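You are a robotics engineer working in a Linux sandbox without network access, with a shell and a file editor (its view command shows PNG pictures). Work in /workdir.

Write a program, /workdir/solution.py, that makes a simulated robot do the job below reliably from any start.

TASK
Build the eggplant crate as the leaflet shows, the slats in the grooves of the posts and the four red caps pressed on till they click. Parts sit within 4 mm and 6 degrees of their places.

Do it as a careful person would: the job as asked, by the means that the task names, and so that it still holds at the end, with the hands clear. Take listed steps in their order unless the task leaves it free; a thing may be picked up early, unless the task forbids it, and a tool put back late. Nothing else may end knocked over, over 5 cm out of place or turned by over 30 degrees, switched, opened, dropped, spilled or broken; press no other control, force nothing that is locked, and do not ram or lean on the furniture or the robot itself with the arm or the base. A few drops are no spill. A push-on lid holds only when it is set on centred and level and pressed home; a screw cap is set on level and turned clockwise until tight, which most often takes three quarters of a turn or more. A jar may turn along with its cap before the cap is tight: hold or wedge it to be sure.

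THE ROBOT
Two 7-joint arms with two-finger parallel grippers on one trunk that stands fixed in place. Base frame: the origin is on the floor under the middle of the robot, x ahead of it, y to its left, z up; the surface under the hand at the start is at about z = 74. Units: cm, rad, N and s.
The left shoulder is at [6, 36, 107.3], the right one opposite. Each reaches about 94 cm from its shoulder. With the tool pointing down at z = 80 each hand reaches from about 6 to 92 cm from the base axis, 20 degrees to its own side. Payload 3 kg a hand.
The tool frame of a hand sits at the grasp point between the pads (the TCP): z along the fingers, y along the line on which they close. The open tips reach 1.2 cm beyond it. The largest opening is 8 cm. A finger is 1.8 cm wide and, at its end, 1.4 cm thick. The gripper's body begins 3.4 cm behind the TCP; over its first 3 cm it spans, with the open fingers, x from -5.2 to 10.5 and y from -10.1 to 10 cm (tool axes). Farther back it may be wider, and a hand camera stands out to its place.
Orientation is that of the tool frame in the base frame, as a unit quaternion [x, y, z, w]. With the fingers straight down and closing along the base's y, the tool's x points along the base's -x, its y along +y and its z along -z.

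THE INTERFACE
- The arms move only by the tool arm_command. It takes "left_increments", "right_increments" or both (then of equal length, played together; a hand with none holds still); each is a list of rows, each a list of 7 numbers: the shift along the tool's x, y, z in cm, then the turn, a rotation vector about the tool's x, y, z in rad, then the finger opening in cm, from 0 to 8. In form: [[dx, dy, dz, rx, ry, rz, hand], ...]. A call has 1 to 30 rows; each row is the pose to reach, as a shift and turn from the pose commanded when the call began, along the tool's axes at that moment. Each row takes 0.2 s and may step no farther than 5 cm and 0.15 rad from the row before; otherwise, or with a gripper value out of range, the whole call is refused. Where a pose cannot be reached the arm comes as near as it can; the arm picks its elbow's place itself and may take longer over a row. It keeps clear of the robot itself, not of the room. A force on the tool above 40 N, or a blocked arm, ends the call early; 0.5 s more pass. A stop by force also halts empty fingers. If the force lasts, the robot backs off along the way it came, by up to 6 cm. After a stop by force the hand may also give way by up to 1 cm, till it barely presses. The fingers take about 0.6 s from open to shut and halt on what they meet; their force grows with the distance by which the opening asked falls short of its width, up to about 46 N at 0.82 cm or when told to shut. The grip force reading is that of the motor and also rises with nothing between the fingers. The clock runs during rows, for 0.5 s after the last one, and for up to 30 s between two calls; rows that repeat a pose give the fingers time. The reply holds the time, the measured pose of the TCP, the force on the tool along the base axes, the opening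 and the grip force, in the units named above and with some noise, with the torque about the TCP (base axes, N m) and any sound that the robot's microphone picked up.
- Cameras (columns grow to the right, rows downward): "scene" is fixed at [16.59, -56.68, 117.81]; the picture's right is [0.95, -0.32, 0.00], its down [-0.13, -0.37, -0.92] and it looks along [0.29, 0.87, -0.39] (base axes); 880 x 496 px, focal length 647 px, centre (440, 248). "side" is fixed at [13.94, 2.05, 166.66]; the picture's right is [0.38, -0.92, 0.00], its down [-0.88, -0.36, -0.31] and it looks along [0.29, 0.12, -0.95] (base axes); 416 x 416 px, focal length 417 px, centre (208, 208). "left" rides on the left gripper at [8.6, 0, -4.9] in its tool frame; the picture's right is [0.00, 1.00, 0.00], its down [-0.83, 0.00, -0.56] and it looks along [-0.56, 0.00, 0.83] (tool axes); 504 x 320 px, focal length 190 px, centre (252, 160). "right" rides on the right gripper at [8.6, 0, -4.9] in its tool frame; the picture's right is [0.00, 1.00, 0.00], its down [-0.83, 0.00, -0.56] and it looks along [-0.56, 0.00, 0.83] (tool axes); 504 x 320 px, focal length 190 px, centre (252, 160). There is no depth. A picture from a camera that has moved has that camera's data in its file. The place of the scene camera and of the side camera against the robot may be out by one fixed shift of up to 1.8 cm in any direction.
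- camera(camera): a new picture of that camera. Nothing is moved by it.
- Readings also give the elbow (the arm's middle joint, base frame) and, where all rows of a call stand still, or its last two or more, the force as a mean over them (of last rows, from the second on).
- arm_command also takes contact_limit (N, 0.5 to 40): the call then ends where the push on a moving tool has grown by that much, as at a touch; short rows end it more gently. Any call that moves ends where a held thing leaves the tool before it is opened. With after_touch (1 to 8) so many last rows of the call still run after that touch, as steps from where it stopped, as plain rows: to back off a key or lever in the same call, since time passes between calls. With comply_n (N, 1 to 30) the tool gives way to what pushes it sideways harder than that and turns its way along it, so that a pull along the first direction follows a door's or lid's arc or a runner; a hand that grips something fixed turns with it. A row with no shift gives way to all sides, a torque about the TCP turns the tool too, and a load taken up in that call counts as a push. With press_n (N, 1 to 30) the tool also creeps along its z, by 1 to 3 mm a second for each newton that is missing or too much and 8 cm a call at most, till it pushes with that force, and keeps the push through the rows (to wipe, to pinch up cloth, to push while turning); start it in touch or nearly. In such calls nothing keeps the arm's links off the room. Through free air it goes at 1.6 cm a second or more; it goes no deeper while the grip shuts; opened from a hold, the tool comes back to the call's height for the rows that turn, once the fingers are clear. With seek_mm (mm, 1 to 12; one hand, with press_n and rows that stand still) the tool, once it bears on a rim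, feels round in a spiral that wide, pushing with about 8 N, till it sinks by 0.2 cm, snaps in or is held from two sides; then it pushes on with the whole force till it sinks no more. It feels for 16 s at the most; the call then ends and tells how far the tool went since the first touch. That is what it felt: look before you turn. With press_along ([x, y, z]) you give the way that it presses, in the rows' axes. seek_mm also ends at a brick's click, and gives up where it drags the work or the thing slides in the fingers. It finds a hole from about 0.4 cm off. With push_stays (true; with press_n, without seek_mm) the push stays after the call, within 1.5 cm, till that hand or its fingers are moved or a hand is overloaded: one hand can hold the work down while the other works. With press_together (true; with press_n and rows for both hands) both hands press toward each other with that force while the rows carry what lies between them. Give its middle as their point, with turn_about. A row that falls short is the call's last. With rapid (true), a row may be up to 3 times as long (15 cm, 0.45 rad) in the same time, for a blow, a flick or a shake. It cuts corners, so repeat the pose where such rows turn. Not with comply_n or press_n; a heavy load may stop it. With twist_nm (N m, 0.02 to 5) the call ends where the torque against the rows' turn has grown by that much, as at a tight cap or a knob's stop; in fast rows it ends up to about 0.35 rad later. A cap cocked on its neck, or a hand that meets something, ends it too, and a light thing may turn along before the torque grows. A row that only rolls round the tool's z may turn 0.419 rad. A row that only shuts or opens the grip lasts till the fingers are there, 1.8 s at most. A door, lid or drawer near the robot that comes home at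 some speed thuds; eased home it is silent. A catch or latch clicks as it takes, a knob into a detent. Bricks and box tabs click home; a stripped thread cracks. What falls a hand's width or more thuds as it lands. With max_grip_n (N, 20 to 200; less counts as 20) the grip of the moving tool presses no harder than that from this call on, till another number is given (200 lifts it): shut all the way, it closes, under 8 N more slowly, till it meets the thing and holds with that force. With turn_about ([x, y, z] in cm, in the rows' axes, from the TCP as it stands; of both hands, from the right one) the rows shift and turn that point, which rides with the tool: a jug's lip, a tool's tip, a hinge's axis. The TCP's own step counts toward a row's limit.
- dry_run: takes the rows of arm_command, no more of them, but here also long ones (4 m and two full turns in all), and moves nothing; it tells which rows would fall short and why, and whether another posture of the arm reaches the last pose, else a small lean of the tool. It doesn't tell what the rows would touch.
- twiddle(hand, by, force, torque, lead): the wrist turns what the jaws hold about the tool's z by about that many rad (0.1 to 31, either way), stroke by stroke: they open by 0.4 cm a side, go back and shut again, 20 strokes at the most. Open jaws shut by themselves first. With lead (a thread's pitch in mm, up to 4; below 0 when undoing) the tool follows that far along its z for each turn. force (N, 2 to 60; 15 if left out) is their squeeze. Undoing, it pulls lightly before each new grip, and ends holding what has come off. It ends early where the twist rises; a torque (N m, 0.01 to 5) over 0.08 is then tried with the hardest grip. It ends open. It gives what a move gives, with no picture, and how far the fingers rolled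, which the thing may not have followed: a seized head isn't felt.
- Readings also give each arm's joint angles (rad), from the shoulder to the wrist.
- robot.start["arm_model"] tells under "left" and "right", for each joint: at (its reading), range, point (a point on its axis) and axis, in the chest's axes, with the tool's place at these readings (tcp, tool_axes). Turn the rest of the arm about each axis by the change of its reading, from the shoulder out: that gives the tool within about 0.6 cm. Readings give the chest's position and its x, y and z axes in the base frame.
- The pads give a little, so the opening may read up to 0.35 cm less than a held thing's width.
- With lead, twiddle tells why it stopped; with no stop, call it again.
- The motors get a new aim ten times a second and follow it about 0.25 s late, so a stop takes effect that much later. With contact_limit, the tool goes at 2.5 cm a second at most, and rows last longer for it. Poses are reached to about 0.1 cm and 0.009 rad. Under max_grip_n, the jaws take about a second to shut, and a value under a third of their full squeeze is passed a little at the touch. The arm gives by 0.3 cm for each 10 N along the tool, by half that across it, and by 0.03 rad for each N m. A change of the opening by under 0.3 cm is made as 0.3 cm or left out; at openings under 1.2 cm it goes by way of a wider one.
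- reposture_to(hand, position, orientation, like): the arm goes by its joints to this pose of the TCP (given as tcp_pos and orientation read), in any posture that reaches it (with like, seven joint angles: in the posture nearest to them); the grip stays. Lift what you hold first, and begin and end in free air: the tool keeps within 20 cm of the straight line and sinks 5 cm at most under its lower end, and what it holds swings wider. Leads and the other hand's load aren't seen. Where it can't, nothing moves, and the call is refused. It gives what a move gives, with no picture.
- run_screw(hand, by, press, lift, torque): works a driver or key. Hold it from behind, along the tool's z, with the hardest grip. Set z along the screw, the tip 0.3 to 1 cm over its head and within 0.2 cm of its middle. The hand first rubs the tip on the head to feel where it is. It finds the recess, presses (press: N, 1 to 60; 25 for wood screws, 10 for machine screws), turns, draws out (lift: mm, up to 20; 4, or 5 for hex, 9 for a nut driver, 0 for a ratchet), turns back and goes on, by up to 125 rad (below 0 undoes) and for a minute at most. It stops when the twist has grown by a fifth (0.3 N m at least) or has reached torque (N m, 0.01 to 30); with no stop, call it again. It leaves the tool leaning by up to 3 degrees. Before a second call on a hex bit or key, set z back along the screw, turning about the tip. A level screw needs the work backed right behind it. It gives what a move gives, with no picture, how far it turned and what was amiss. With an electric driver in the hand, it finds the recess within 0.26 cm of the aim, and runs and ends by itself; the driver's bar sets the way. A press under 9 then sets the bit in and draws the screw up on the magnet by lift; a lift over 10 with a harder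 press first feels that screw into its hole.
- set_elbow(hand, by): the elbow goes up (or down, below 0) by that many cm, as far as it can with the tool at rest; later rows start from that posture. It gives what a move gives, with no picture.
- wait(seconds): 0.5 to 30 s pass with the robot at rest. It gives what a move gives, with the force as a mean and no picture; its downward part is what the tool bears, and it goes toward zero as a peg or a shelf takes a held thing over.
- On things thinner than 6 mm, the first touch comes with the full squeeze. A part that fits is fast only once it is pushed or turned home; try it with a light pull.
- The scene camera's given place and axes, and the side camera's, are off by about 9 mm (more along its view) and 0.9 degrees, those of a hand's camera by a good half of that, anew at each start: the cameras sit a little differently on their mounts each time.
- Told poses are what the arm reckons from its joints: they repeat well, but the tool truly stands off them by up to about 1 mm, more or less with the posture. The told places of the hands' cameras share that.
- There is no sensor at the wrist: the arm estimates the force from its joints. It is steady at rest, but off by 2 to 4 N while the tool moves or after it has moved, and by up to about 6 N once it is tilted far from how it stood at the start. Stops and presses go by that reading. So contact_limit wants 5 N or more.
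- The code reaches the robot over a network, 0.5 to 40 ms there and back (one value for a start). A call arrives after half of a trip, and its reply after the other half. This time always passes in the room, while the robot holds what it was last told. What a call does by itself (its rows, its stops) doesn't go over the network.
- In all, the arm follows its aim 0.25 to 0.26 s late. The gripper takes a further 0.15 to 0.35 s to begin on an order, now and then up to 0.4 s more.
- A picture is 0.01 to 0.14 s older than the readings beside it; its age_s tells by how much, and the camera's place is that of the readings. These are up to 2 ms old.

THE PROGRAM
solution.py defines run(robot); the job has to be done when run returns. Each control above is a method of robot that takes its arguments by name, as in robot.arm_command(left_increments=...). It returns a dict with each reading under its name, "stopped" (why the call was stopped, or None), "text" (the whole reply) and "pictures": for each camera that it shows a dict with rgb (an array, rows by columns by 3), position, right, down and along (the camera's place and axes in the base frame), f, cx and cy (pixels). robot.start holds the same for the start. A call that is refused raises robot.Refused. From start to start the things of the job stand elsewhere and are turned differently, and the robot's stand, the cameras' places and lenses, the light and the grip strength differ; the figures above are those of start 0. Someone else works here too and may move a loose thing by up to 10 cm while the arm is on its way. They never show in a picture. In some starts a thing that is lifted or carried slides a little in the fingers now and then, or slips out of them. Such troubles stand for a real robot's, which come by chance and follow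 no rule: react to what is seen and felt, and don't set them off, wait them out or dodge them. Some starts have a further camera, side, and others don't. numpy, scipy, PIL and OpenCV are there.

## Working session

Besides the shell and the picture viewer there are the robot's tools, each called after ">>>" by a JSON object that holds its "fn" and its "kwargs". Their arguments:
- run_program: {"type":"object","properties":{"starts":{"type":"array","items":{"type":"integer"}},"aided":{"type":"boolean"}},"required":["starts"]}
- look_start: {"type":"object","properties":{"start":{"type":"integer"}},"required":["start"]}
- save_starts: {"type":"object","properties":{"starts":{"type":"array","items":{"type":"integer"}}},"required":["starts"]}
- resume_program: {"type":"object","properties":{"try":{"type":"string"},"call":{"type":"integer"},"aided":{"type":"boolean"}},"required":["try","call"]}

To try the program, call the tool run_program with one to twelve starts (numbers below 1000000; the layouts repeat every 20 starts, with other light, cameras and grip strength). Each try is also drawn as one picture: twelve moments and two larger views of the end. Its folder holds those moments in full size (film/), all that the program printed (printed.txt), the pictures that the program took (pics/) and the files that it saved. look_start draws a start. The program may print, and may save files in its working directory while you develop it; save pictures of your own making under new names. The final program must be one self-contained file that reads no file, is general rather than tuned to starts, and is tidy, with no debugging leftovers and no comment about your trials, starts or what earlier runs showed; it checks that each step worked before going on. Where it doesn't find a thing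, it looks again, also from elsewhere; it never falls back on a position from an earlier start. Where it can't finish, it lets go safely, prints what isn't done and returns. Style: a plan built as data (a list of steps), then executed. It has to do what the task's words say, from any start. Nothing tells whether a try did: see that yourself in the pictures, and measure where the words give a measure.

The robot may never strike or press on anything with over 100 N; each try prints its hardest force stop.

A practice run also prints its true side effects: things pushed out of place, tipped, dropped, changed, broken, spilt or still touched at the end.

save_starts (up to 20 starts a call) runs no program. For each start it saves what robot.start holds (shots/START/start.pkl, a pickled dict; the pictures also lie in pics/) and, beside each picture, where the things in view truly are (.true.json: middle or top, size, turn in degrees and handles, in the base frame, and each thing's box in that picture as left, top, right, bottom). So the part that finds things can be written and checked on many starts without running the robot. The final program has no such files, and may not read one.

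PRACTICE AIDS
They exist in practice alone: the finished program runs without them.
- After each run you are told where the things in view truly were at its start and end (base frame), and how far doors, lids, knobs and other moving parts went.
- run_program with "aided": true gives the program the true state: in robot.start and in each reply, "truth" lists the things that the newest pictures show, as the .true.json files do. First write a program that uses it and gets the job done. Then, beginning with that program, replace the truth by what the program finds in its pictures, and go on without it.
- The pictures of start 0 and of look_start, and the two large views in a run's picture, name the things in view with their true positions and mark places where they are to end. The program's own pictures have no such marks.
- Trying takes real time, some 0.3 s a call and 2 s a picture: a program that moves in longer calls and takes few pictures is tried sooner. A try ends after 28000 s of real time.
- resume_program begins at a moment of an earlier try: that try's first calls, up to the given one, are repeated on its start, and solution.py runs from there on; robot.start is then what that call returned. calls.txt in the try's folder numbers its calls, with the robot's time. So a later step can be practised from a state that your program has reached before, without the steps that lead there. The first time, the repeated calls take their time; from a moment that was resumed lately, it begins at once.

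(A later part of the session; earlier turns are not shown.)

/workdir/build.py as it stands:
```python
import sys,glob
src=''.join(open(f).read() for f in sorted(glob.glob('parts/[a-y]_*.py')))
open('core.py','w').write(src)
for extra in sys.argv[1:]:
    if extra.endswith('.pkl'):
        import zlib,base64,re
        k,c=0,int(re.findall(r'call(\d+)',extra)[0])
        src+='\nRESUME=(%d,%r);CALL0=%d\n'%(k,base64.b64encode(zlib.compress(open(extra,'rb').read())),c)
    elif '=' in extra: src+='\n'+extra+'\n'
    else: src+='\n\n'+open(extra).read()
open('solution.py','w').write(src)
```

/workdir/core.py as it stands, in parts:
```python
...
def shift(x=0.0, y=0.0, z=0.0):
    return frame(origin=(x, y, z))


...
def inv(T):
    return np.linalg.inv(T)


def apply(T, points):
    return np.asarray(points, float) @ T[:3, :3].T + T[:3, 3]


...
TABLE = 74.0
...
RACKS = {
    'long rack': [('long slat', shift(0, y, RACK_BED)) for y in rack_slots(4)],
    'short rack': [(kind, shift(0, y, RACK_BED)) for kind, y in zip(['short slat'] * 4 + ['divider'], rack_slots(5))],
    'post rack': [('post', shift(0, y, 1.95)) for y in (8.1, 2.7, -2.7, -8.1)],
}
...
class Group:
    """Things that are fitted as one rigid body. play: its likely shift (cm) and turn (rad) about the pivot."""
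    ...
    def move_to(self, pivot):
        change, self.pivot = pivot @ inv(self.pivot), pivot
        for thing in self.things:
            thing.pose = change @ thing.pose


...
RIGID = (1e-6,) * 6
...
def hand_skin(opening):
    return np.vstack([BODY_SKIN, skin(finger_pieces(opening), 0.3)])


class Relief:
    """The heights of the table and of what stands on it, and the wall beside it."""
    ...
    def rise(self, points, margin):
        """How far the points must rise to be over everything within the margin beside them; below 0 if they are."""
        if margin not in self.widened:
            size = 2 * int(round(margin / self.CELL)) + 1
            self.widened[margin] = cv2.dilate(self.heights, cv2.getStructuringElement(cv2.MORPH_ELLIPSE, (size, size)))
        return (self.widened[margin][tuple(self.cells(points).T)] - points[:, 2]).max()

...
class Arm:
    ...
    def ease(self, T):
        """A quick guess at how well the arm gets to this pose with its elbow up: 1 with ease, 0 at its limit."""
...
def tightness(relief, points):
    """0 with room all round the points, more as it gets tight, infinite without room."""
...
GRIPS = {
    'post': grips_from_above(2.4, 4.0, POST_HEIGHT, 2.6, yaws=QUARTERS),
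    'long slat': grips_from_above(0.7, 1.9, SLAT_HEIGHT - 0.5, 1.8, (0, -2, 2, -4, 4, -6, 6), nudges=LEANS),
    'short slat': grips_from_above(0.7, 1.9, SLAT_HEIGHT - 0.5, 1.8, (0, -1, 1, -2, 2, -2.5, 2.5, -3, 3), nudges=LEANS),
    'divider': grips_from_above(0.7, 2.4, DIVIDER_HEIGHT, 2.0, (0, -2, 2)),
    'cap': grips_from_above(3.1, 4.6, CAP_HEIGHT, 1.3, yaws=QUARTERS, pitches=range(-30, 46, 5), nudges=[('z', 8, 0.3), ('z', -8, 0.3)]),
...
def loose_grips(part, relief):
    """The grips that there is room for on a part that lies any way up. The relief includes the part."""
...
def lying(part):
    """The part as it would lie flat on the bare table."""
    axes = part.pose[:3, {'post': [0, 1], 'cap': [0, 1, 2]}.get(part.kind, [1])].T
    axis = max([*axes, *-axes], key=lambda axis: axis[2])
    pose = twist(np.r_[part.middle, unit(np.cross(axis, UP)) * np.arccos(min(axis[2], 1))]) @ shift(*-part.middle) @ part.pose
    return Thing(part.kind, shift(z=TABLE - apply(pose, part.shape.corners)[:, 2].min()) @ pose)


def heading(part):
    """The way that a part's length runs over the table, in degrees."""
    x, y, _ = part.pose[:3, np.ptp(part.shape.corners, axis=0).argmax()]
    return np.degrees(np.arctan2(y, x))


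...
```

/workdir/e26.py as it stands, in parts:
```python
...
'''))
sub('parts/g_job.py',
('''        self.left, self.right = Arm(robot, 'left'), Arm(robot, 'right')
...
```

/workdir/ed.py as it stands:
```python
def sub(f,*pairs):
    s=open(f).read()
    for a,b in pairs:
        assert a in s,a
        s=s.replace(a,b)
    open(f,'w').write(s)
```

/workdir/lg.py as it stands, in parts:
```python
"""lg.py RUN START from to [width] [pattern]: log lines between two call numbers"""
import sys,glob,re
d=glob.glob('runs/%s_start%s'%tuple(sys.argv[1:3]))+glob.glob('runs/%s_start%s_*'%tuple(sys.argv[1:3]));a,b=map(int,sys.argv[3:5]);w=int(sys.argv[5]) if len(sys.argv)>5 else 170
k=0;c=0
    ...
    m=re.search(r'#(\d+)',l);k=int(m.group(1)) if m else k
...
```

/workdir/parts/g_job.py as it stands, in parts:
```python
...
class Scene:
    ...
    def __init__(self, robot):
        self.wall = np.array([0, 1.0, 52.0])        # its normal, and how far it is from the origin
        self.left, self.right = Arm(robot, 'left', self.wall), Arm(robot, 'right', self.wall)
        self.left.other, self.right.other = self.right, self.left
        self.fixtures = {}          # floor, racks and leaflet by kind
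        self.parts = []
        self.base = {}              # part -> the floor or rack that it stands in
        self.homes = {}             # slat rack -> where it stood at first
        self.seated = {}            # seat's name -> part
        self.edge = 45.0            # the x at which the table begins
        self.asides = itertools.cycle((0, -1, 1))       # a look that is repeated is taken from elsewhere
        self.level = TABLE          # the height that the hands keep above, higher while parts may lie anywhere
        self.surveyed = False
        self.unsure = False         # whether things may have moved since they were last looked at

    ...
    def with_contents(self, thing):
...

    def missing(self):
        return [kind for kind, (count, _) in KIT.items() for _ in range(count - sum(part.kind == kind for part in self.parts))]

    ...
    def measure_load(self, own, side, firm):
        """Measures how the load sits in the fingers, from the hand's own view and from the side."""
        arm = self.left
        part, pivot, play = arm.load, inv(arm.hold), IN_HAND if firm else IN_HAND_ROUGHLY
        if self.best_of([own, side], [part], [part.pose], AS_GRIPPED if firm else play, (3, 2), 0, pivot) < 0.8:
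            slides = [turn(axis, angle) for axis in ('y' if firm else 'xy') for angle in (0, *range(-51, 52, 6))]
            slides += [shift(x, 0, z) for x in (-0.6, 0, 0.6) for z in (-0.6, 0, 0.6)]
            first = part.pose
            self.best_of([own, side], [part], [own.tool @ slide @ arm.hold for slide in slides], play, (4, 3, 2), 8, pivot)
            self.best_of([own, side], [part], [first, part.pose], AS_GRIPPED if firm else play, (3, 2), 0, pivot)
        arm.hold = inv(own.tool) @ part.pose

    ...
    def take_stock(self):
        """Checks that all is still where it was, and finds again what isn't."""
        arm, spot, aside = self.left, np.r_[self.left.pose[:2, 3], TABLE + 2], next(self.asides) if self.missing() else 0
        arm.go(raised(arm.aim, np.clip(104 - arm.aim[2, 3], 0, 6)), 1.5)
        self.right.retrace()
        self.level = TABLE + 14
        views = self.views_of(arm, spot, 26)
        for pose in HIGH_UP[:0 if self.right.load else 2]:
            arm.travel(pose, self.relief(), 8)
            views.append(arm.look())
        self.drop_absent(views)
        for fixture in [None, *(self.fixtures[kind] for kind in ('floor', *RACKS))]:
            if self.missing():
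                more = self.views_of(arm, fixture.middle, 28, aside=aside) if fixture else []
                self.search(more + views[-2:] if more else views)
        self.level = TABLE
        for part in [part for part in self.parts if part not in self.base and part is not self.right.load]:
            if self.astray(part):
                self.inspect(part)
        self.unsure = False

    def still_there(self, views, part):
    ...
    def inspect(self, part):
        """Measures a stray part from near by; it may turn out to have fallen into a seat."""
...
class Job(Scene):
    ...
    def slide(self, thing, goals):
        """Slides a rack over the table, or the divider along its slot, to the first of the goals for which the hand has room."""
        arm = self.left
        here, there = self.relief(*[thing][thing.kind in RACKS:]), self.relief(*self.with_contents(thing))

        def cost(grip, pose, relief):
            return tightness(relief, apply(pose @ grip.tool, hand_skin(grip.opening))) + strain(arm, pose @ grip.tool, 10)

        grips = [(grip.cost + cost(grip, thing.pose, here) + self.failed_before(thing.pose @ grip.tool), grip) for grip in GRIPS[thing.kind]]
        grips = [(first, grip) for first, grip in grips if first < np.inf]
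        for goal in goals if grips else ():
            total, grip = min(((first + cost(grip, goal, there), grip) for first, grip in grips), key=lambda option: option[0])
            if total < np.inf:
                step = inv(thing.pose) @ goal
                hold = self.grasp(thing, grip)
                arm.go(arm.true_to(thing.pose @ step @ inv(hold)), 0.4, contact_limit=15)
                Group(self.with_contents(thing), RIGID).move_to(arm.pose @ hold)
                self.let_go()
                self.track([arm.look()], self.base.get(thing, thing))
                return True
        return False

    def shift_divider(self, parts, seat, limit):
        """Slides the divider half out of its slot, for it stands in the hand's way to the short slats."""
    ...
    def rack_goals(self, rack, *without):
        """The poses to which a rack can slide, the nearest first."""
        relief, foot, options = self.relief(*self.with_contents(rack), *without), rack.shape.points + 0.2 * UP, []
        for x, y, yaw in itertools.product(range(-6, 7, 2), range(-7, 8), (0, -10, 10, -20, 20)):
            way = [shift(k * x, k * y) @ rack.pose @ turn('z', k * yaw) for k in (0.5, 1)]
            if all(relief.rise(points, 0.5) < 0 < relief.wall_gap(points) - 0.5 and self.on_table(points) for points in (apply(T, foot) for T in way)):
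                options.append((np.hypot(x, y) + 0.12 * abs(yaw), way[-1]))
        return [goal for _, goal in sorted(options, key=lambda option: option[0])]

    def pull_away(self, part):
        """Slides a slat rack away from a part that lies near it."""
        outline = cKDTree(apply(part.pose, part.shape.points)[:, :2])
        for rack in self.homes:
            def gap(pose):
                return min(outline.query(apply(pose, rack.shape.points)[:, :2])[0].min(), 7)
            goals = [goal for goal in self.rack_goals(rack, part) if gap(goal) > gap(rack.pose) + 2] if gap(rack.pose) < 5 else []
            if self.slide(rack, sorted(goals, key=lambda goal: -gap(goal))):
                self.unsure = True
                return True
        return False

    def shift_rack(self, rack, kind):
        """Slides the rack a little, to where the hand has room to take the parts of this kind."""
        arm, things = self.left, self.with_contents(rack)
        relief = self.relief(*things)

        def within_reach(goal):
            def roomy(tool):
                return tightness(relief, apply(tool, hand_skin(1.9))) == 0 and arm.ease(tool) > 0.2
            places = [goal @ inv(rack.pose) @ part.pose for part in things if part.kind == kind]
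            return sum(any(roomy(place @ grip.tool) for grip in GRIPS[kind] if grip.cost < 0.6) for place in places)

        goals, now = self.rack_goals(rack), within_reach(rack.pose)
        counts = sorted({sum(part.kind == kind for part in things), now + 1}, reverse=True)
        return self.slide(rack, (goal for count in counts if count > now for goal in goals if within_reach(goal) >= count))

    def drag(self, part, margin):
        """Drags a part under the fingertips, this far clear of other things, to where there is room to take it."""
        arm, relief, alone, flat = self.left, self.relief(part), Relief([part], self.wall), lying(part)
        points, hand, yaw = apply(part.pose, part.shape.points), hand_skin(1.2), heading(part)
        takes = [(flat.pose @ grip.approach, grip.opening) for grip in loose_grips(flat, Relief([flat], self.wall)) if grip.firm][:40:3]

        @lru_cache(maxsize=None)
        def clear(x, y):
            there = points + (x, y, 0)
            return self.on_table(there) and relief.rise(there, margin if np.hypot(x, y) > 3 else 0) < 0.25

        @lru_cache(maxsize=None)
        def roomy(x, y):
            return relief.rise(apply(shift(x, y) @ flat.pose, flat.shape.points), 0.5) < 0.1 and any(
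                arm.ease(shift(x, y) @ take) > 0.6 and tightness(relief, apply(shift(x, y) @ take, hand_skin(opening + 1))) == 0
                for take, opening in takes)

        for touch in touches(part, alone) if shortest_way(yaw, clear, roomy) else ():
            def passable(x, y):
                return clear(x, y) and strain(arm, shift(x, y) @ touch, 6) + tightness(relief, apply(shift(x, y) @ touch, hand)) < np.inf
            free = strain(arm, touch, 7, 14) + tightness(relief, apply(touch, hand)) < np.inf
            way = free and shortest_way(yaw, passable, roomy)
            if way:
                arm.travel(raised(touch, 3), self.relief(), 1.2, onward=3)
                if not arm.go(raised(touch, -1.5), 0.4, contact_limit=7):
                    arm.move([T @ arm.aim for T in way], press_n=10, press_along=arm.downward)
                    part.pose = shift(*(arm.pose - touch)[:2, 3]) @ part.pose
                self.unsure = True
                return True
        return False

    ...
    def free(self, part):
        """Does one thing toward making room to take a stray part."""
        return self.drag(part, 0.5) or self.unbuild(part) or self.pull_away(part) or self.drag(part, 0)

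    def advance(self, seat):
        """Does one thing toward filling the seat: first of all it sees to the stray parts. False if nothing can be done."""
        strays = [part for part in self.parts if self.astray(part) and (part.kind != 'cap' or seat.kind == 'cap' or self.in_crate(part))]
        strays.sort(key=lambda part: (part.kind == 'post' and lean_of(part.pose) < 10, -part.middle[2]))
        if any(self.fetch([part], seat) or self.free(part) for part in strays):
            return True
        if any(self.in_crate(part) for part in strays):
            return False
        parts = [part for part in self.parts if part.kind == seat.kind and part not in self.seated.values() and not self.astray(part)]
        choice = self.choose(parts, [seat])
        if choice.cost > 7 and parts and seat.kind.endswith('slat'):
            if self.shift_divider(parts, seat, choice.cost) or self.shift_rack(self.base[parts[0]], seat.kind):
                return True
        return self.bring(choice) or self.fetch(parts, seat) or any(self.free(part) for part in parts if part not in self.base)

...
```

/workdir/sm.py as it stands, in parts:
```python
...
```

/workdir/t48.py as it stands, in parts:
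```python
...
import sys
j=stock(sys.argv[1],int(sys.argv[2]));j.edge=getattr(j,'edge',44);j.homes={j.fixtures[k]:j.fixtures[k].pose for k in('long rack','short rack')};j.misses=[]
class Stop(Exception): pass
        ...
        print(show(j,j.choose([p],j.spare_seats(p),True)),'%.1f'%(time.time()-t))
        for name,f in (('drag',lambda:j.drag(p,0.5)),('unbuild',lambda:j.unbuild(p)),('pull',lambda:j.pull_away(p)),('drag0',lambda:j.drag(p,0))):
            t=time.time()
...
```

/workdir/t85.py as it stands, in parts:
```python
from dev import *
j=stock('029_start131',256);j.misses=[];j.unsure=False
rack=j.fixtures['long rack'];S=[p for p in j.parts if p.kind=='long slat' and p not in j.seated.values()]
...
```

View /workdir/v/a.png

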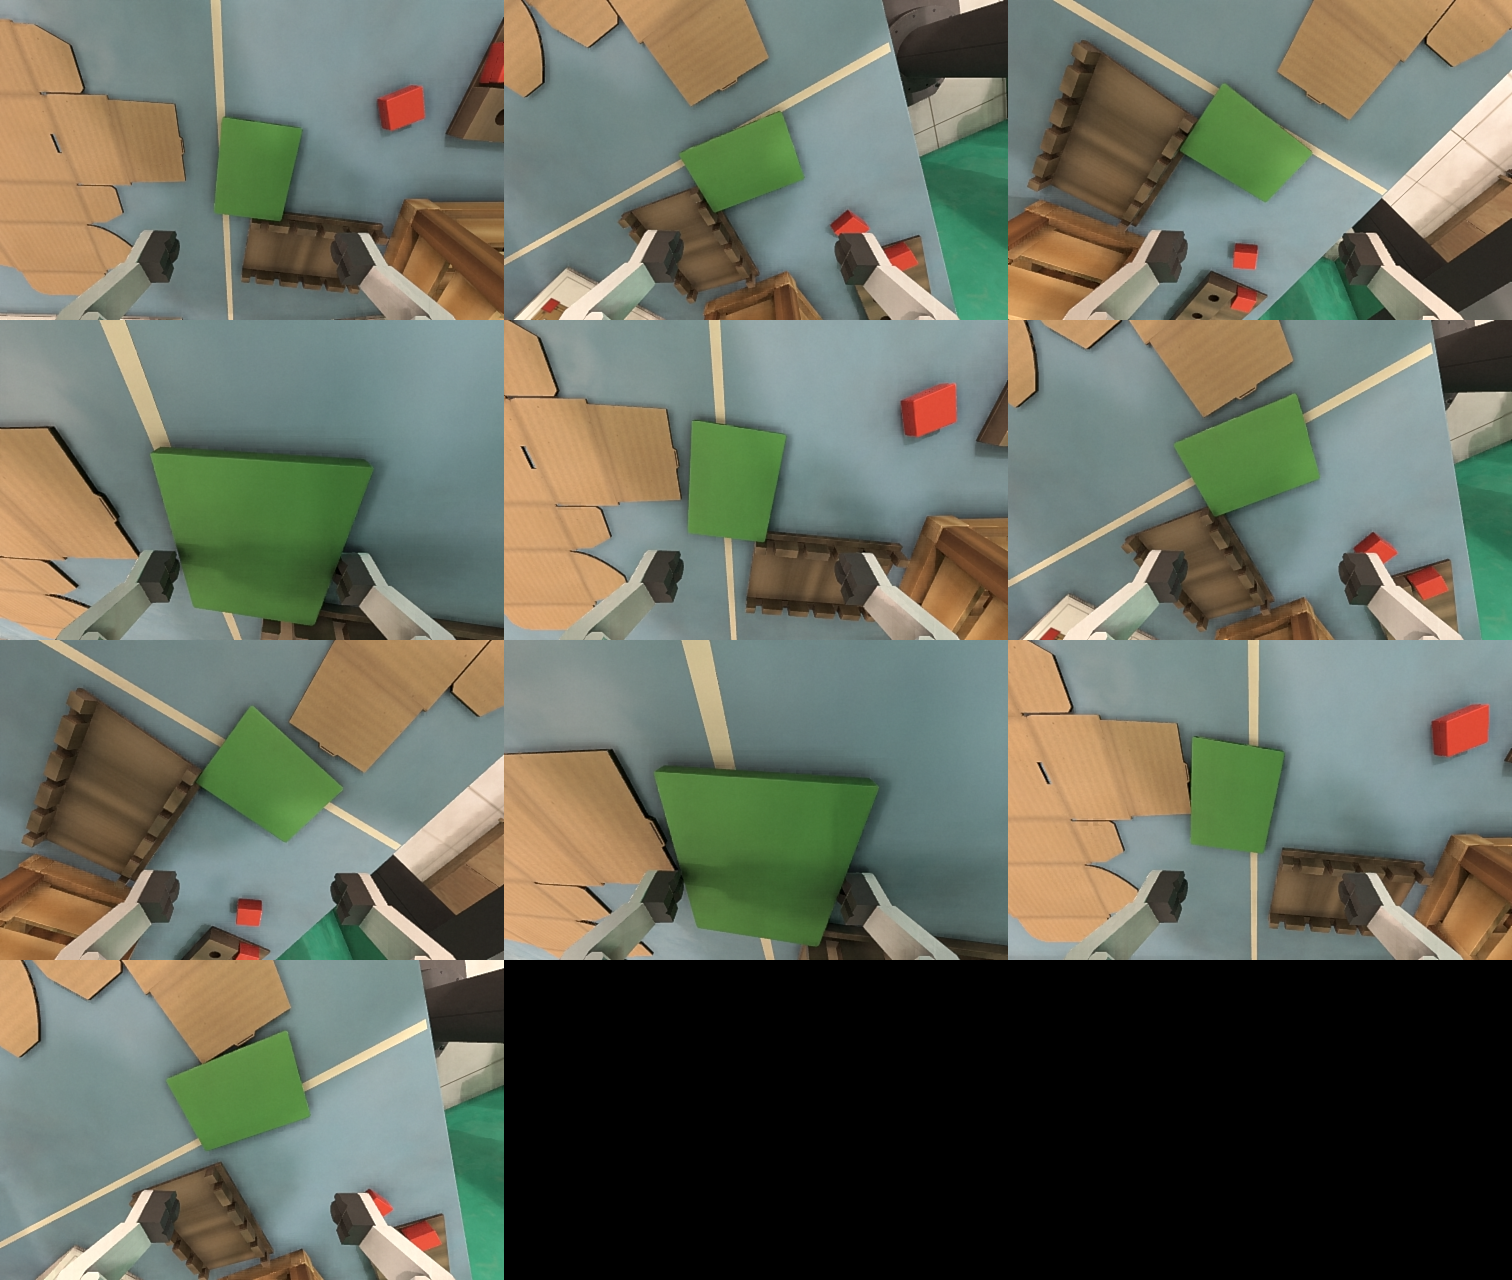

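```bash
cd /workdir && python - <<'E'
from ed import sub
sub('parts/g_job.py',
("""    def missing(self):""","""    def with_riders(self, rack):
        \"\"\"A rack with all that stands in it or lies on it.\"\"\"
        half, loose = rack.shape.corners[:, :2].max(0), [part for part in self.parts if part not in self.base and part is not self.right.load]
        return self.with_contents(rack) + [part for part in loose if (abs(apply(inv(rack.pose), part.middle)[:2]) < half).all()]

    def missing(self):"""),
("""        arm = self.left
        here, there = self.relief(*[thing][thing.kind in RACKS:]), self.relief(*self.with_contents(thing))
""","""        arm, moved = self.left, self.with_riders(thing) if thing.kind in RACKS else [thing]
        here, there = self.relief(*[thing][thing.kind in RACKS:]), self.relief(*moved)
"""),
("""                Group(self.with_contents(thing), RIGID).move_to(arm.pose @ hold)
""","""                Group(moved, RIGID).move_to(arm.pose @ hold)
                self.unsure |= moved != self.with_contents(thing)
"""),
("self.relief(*self.with_contents(rack), *without), rack","self.relief(*self.with_riders(rack), *without), rack"),
("""        \"\"\"Slides a slat rack away from a part that lies near it.\"\"\"
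""","""        \"\"\"Slides a slat rack away from a part that lies near it or, if the part lies on it, from what bars the way there.\"\"\"
"""),
("""            goals = [goal for goal in self.rack_goals(rack, part) if gap(goal) > gap(rack.pose) + 2] if gap(rack.pose) < 5 else []
""","""            if part in self.with_riders(rack):
                return self.shift_rack(rack, {part: loose_grips(part, Relief(self.with_riders(rack), self.wall))[:30]})
            goals = [goal for goal in self.rack_goals(rack, part) if gap(goal) > gap(rack.pose) + 2] if gap(rack.pose) < 5 else []
"""),
("""    def shift_rack(self, rack, kind):
        \"\"\"Slides the rack a little, to where the hand has room to take the parts of this kind.\"\"\"
        arm, things = self.left, self.with_contents(rack)
        relief = self.relief(*things)

        def within_reach(goal):
            def roomy(tool):
                return tightness(relief, apply(tool, hand_skin(1.9))) == 0 and arm.ease(tool) > 0.2
            places = [goal @ inv(rack.pose) @ part.pose for part in things if part.kind == kind]
            return sum(any(roomy(place @ grip.tool) for grip in GRIPS[kind] if grip.cost < 0.6) for place in places)

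        goals, now = self.rack_goals(rack), within_reach(rack.pose)
        counts = sorted({sum(part.kind == kind for part in things), now + 1}, reverse=True)
""","""    def shift_rack(self, rack, grips):
        \"\"\"Slides the rack a little, to where the hand has room to take more of some parts on it. grips: those for each part.\"\"\"
        relief = self.relief(*self.with_riders(rack))

        def within_reach(goal):
            def roomy(part, grip):
                tool = goal @ inv(rack.pose) @ part.pose @ grip.approach
                return tightness(relief, apply(tool, hand_skin(grip.opening))) == 0 and self.left.ease(tool) > 0.2
            return sum(any(roomy(part, grip) for grip in grips[part]) for part in grips)

        goals, now = self.rack_goals(rack), within_reach(rack.pose)
        counts = sorted({len(grips), now + 1}, reverse=True)
"""),
("""            if self.shift_divider(parts, seat, choice.cost) or self.shift_rack(self.base[parts[0]], seat.kind):
""","""            easy = dict.fromkeys(parts, [grip for grip in GRIPS[seat.kind] if grip.cost < 0.6])
            if self.shift_divider(parts, seat, choice.cost) or self.shift_rack(self.base[parts[0]], easy):
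"""),
("""    def drag(self, part, margin):
        \"\"\"Drags a part under the fingertips, this far clear of other things, to where there is room to take it.\"\"\"
        arm, relief, alone, flat = self.left, self.relief(part), Relief([part], self.wall), lying(part)
        points, hand, yaw = apply(part.pose, part.shape.points), hand_skin(1.2), heading(part)
        takes = [(flat.pose @ grip.approach, grip.opening) for grip in loose_grips(flat, Relief([flat], self.wall)) if grip.firm][:40:3]
""","""    def drag(self, part, margin, flat=True):
        \"\"\"Drags a part under the fingertips, this far clear of other things, till there is room to take it: lying flat, or as it is.\"\"\"
        arm, relief, alone, after = self.left, self.relief(part), Relief([part], self.wall), lying(part) if flat else part
        points, hand, yaw = apply(part.pose, part.shape.points), hand_skin(1.2), heading(part)
        grips = loose_grips(after, Relief([after], self.wall))
        takes = [grip for grip in grips if grip.firm][:40:3] if flat else grips[:300:5]
"""),
("""            return relief.rise(apply(shift(x, y) @ flat.pose, flat.shape.points), 0.5) < 0.1 and any(
                arm.ease(shift(x, y) @ take) > 0.6 and tightness(relief, apply(shift(x, y) @ take, hand_skin(opening + 1))) == 0
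                for take, opening in takes)
""","""            there = shift(x, y) @ after.pose
            return (not flat or relief.rise(apply(there, part.shape.points), 0.5) < 0.1) and any(
                arm.ease(there @ grip.approach) > 0.6 and tightness(relief, apply(there @ grip.approach, hand_skin(grip.opening + 1))) == 0
                for grip in takes)
"""),
("or self.pull_away(part) or self.drag(part, 0)","or self.pull_away(part) or self.drag(part, 0) or self.drag(part, 0, flat=False)"),
)
sub('t48.py',("j.misses=[]","j.misses=[];j.unsure=False"),("('drag0',lambda:j.drag(p,0))","('drag0',lambda:j.drag(p,0)),('asis',lambda:j.drag(p,0,False))"))
E
python build.py && python t48.py 029_start131 256 2>&1 | tail -20
```

```text
long slat (65.98 46.42 76.09|-167.8 -0.9 -57.8)
NONE 5.8
drag False 0.7s
unbuild False 10.8s
pull False 6.0s
drag0 False 0.8s
travel [  66.4   44.6   82.7 -167.8    0.    -0. ]
asis [[-1.5, -0.3], [-2.9, -0.6], [-4.4, -1.0], [-5.9, -1.3], [-7.3, -1.6]] 6.1s
long slat (67.55 41.05 79.18|-160.3 0.1 168.8)
NONE 2.3
drag False 0.6s
unbuild False 5.0s
pull False 3.2s
drag0 False 0.6s
asis False 3.5s
```

```bash
cd /workdir && python build.py hooks.py runs/029_start131/stock_call256.pkl "PLAN[:]=PLAN[:11]+PLAN[-1:];MAX_MISHAPS=5"
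```

```text
(no output)
```

>>> {"fn": "resume_program", "kwargs": {"try": "029_start131", "call": 256, "aided": true}}

```text
start 131: the program ran to its end; ended at 1540 s after 461 calls; force stops 0; side effects: none; picture: runs/032_start131/film.png
truly, at the start (base frame, cm): crate floor middle [68.2, 20.1, 75.6], turned -98.0 degrees; corner post middle [54.2, 27.0, 80.1], turned -88.0 degrees; corner post middle [54.4, 21.6, 80.1], turned 2.0 degrees; corner post middle [54.6, 16.2, 80.1], turned -88.0 degrees; corner post middle [54.7, 10.8, 80.1], turned -178.0 degrees; long slat middle [64.9, 48.3, 77.0], turned 20.0 degrees; short slat middle [66.6, 0.9, 77.0], turned 20.0 degrees; long slat middle [66.0, 45.1, 77.0], turned 20.0 degrees; short slat middle [67.7, -2.3, 77.0], turned 20.0 degrees; long slat middle [67.2, 41.9, 77.0], turned 20.0 degrees; short slat middle [68.9, -5.4, 77.0], turned 20.0 degrees; long slat middle [68.3, 38.7, 77.0], turned 20.0 degrees; short slat middle [70.1, -8.6, 77.0], turned 20.0 degrees; divider middle [71.3, -11.8, 78.9], turned 20.0 degrees; corner cap middle [49.8, -5.4, 74.8], turned 35.0 degrees; corner cap middle [50.1, 33.8, 74.8], turned 18.0 degrees
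truly, at the end (base frame, cm): crate floor middle [68.2, 20.0, 75.6], turned -98.0 degrees; corner post middle [73.1, 9.7, 80.0], turned 82.0 degrees; corner post middle [60.8, 11.4, 80.0], turned -8.0 degrees; corner post middle [63.4, 30.3, 80.0], turned -98.0 degrees; corner post middle [75.7, 28.6, 80.0], turned 173.0 degrees; long slat middle [74.4, 19.1, 78.0], turned -98.0 degrees; short slat middle [69.5, 29.4, 78.0], turned 172.0 degrees; long slat middle [62.0, 20.8, 78.0], turned 82.0 degrees; short slat middle [67.1, 10.6, 78.0], turned -8.0 degrees; long slat middle [74.4, 19.2, 82.4], turned 83.0 degrees; short slat middle [68.9, -5.4, 77.0], turned 20.0 degrees; long slat middle [62.1, 20.9, 82.4], turned 82.0 degrees; short slat middle [70.1, -8.6, 77.0], turned 20.0 degrees; divider middle [71.3, -11.8, 78.9], turned 20.0 degrees; corner cap middle [49.8, -5.4, 74.8], turned 35.0 degrees; corner cap middle [50.1, 33.8, 74.8], turned 18.0 degrees
Mishap: no long slat can be brought to its place
time 1630
```

```bash
cd /workdir && python sm.py 032 131 50 200 2>&1 | head -60
```

```text
## runs/032_start131 last: == clear_hands #458 t 1624
== fit_part (long slat,1,0) #0 t 404
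  NOTE choose: none [(long slat,(65.98 46.42 76.09|-167.8 -0.9 -57.8))]
== take_stock #4 t 450
  truth #8 OFF long slat [66.4,44.9,76.3] d[-1.0,3.4,-0.7] tilt 90
  NOTE stock: missing [] astray [(long slat,[67.4,41.5,77.0],169),(long slat,[66.4,44.9,76.4],90)]
  NOTE choose: none [(long slat,(67.56 41.07 79.19|-160.3 0.1 169.2))]
== drag long slat  #47 t 550
  NOTE choose: none [(long slat,(65.84 47.00 76.38|15.7 -0.2 89.9))]
== take_stock #51 t 587
  truth #55 OFF long slat [63.0,46.7,75.8] d[1.6,0.2,-0.6] tilt 90; OFF long slat [66.8,41.5,77.0] d[-0.6,0.0,-0.0] tilt 11; OFF long slat [67.9,38.6,77.0] d[-0.5,0.0,0.0] tilt 0
  NOTE stock: missing [] astray [(long slat,[66.9,41.4,77.0],169),(long slat,[63.0,46.7,75.8],90)]
  NOTE choose: none [(long slat,(67.06 41.01 79.19|-160.1 0.1 169.1))]
== take_stock #101 t 705
  NOTE stock: missing [] astray [(long slat,[63.1,46.7,75.8],90),(long slat,[67.0,41.5,77.0],170)]
  NOTE choose: none [(long slat,(67.08 41.11 79.20|20.0 -0.1 -170.2))]
== take_stock #147 t 825
  NOTE stock: missing [] astray [(long slat,[63.1,46.7,75.8],90),(long slat,[66.9,41.4,77.0],170)]
  NOTE choose: none [(long slat,(67.07 41.08 79.19|19.9 -0.1 -169.9))]
== take_stock #193 t 914
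  NOTE stock: missing [] astray [(long slat,[63.1,46.7,75.8],90),(long slat,[67.0,41.5,77.0],170)]
  NOTE choose: none [(long slat,(67.09 41.08 79.19|19.9 -0.1 -169.8))]
== drag long slat  #236 t 991
  NOTE   choose 7.2 right hand w3.4 rough shallow long slat (63.94 44.66 75.84|23.1 5.3 -89.8) at [63,47,76,31,0,0] put [47,10,99,-90,-5,0] open 4.7 1.3s
  #240 l (63.06 46.71 75.85|31.3 0.1 0.0) w 4.7 F [-2.7,-1.45,10.55] ey 39 CL8
== hand_over right hand  #244 t 1027
  NOTE   choose 2.1 (long slat,1,0) w0.7   long slat (46.85 9.96 101.30|-90.0 0.0 180.0) at [47,13,99,-90,20,0] put [75,22,78,-98,20,-3] open 2.0 2.8s
  #276 l (74.89 22.07 78.20|-97.8 19.6 0.1) w 0.7 F [-1.59,-1.31,4.83] ey 31 CL9
== take_stock #280 t 1159
  NOTE stock: missing [long slat] astray []
== fit_part (long slat,1,1) #381 t 1410
  !! fit_part no long slat can be brought to its place
== take_stock #381 t 1410
  NOTE stock: missing [] astray []
```

```bash
cd /workdir && python lg.py 032 131 96 101 200 | grep -v best | head -12; echo ...; python lg.py 032 131 280 381 170 'best long slat|==|NOTE|truth' | head -40
```

```text
#96 l (62.21 44.95 86.83|-119.8 10.0 0.2) w 1.18 F [1.04,-1.03,1.92] ey 41
#97 swing left 1 [-0.4,0.4,0.2] -> [-0.0,0.3,-0.1] ey 38
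#99 l (66.90 41.38 83.00|-160.4 0.1 -0.1) w 1.18 F [-0.17,-0.41,-0.36] ey 40
#100 l (66.90 41.43 79.88|-160.4 0.1 -0.1) w 1.18 F [0.7,-0.5,-1.0] ey 41 STOP7
#101 l (74.03 44.02 77.49|-160.4 0.2 0.0) w 1.18 F [-2.39,-1.58,2.46] ey 42 {press_n: 10,press_along: [-0.002312018392056265,0.0016314242333557195,0.9999959965049489]}
== take_stock #101 t 705
...
best long slat (74.51 19.07 80.24|-97.8 0.5 179.9) d [0.01 -0.06 -0.00|-0.1 -0.4 0.0] 0.91
best long slat (74.49 19.09 75.84|-97.9 0.2 -0.1) d [0.00 0.04 0.00|-0.1 0.0 -0.0] 0.90
== take_stock #280 t 1159
best long slat (67.01 41.10 79.09|20.0 -0.1 -166.9) d [-0.06 -0.02 0.11|2.9 0.0 -0.1] 0.73
best long slat (74.54 19.06 75.79|-97.9 0.1 0.6) d [0.03 0.06 -0.06|0.6 -0.0 0.0] 0.92
best long slat (62.05 20.77 75.79|-97.9 -0.1 0.1) d [0.01 -0.03 -0.05|-0.2 -0.2 0.1] 0.95
best long slat (67.99 38.64 74.79|20.2 -0.3 0.8) d [0.07 -0.01 -0.01|-0.2 -0.3 -0.1] 0.98
best long slat (66.83 41.78 79.27|20.1 -0.1 -168.9) d [-0.00 -0.74 0.05|0.9 -0.0 -0.2] 0.00
best long slat (68.26 42.14 79.58|20.3 0.2 -165.8) d [1.46 0.09 -0.33|3.1 -0.3 -0.2] 0.51
NOTE stock: missing [long slat] astray []
== fit_part (short slat,-1,0) #319 t 1218
truth #331 LOAD d[0.02,0.06,0.02] tilt 0/0.5
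== fit_part (short slat,1,0) #339 t 1287
truth #351 LOAD d[-0.13,-0.11,0.13] tilt 1/0.6
== fit_part (long slat,-1,1) #359 t 1350
best long slat (67.93 38.56 74.80|20.2 -0.2 1.0) d [0.01 -0.01 0.00|0.0 -0.1 0.0] 0.86
truth #373 LOAD d[0.12,-0.04,-0.1] tilt 1/0.6
best long slat (62.14 20.61 87.88|82.5 -0.5 -0.3) d [0.01 0.00 0.09|-0.0 0.0 0.0] 0.81
best long slat (62.14 20.76 80.26|82.4 -0.4 0.3) d [0.03 0.01 0.01|0.3 -0.3 0.2] 0.91
best long slat (62.15 20.74 80.25|-97.6 0.1 -0.1) d [-0.01 0.00 -0.00|-0.1 0.0 0.2] 0.92
== fit_part (long slat,1,1) #381 t 1410
== recover #381 t 1410
== take_stock #381 t 1410
```

```bash
cd /workdir && python - <<'E'
from ed import sub
sub('parts/g_job.py',
("hand_skin(1.2), heading(part)","hand_skin(0), heading(part)"),
("self.relief(), 1.2, onward=3)","self.relief(), 0, onward=3)"),
("""        self.level = TABLE
        for part in [""","""        self.level, found = TABLE, len(self.parts)
        for part in ["""),
("""                self.inspect(part)
        self.unsure = False
""","""                self.inspect(part)
        self.unsure = len(self.parts) < found
"""))
E
python build.py hooks.py "DROPS.update(p={'post':0.12,'short slat':0.15,'long slat':0.15,'divider':0.0,'cap':0.12},most=2,salt=7)" && rm -rf parts_033 && cp -r parts parts_033
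```

```text
(no output)
```

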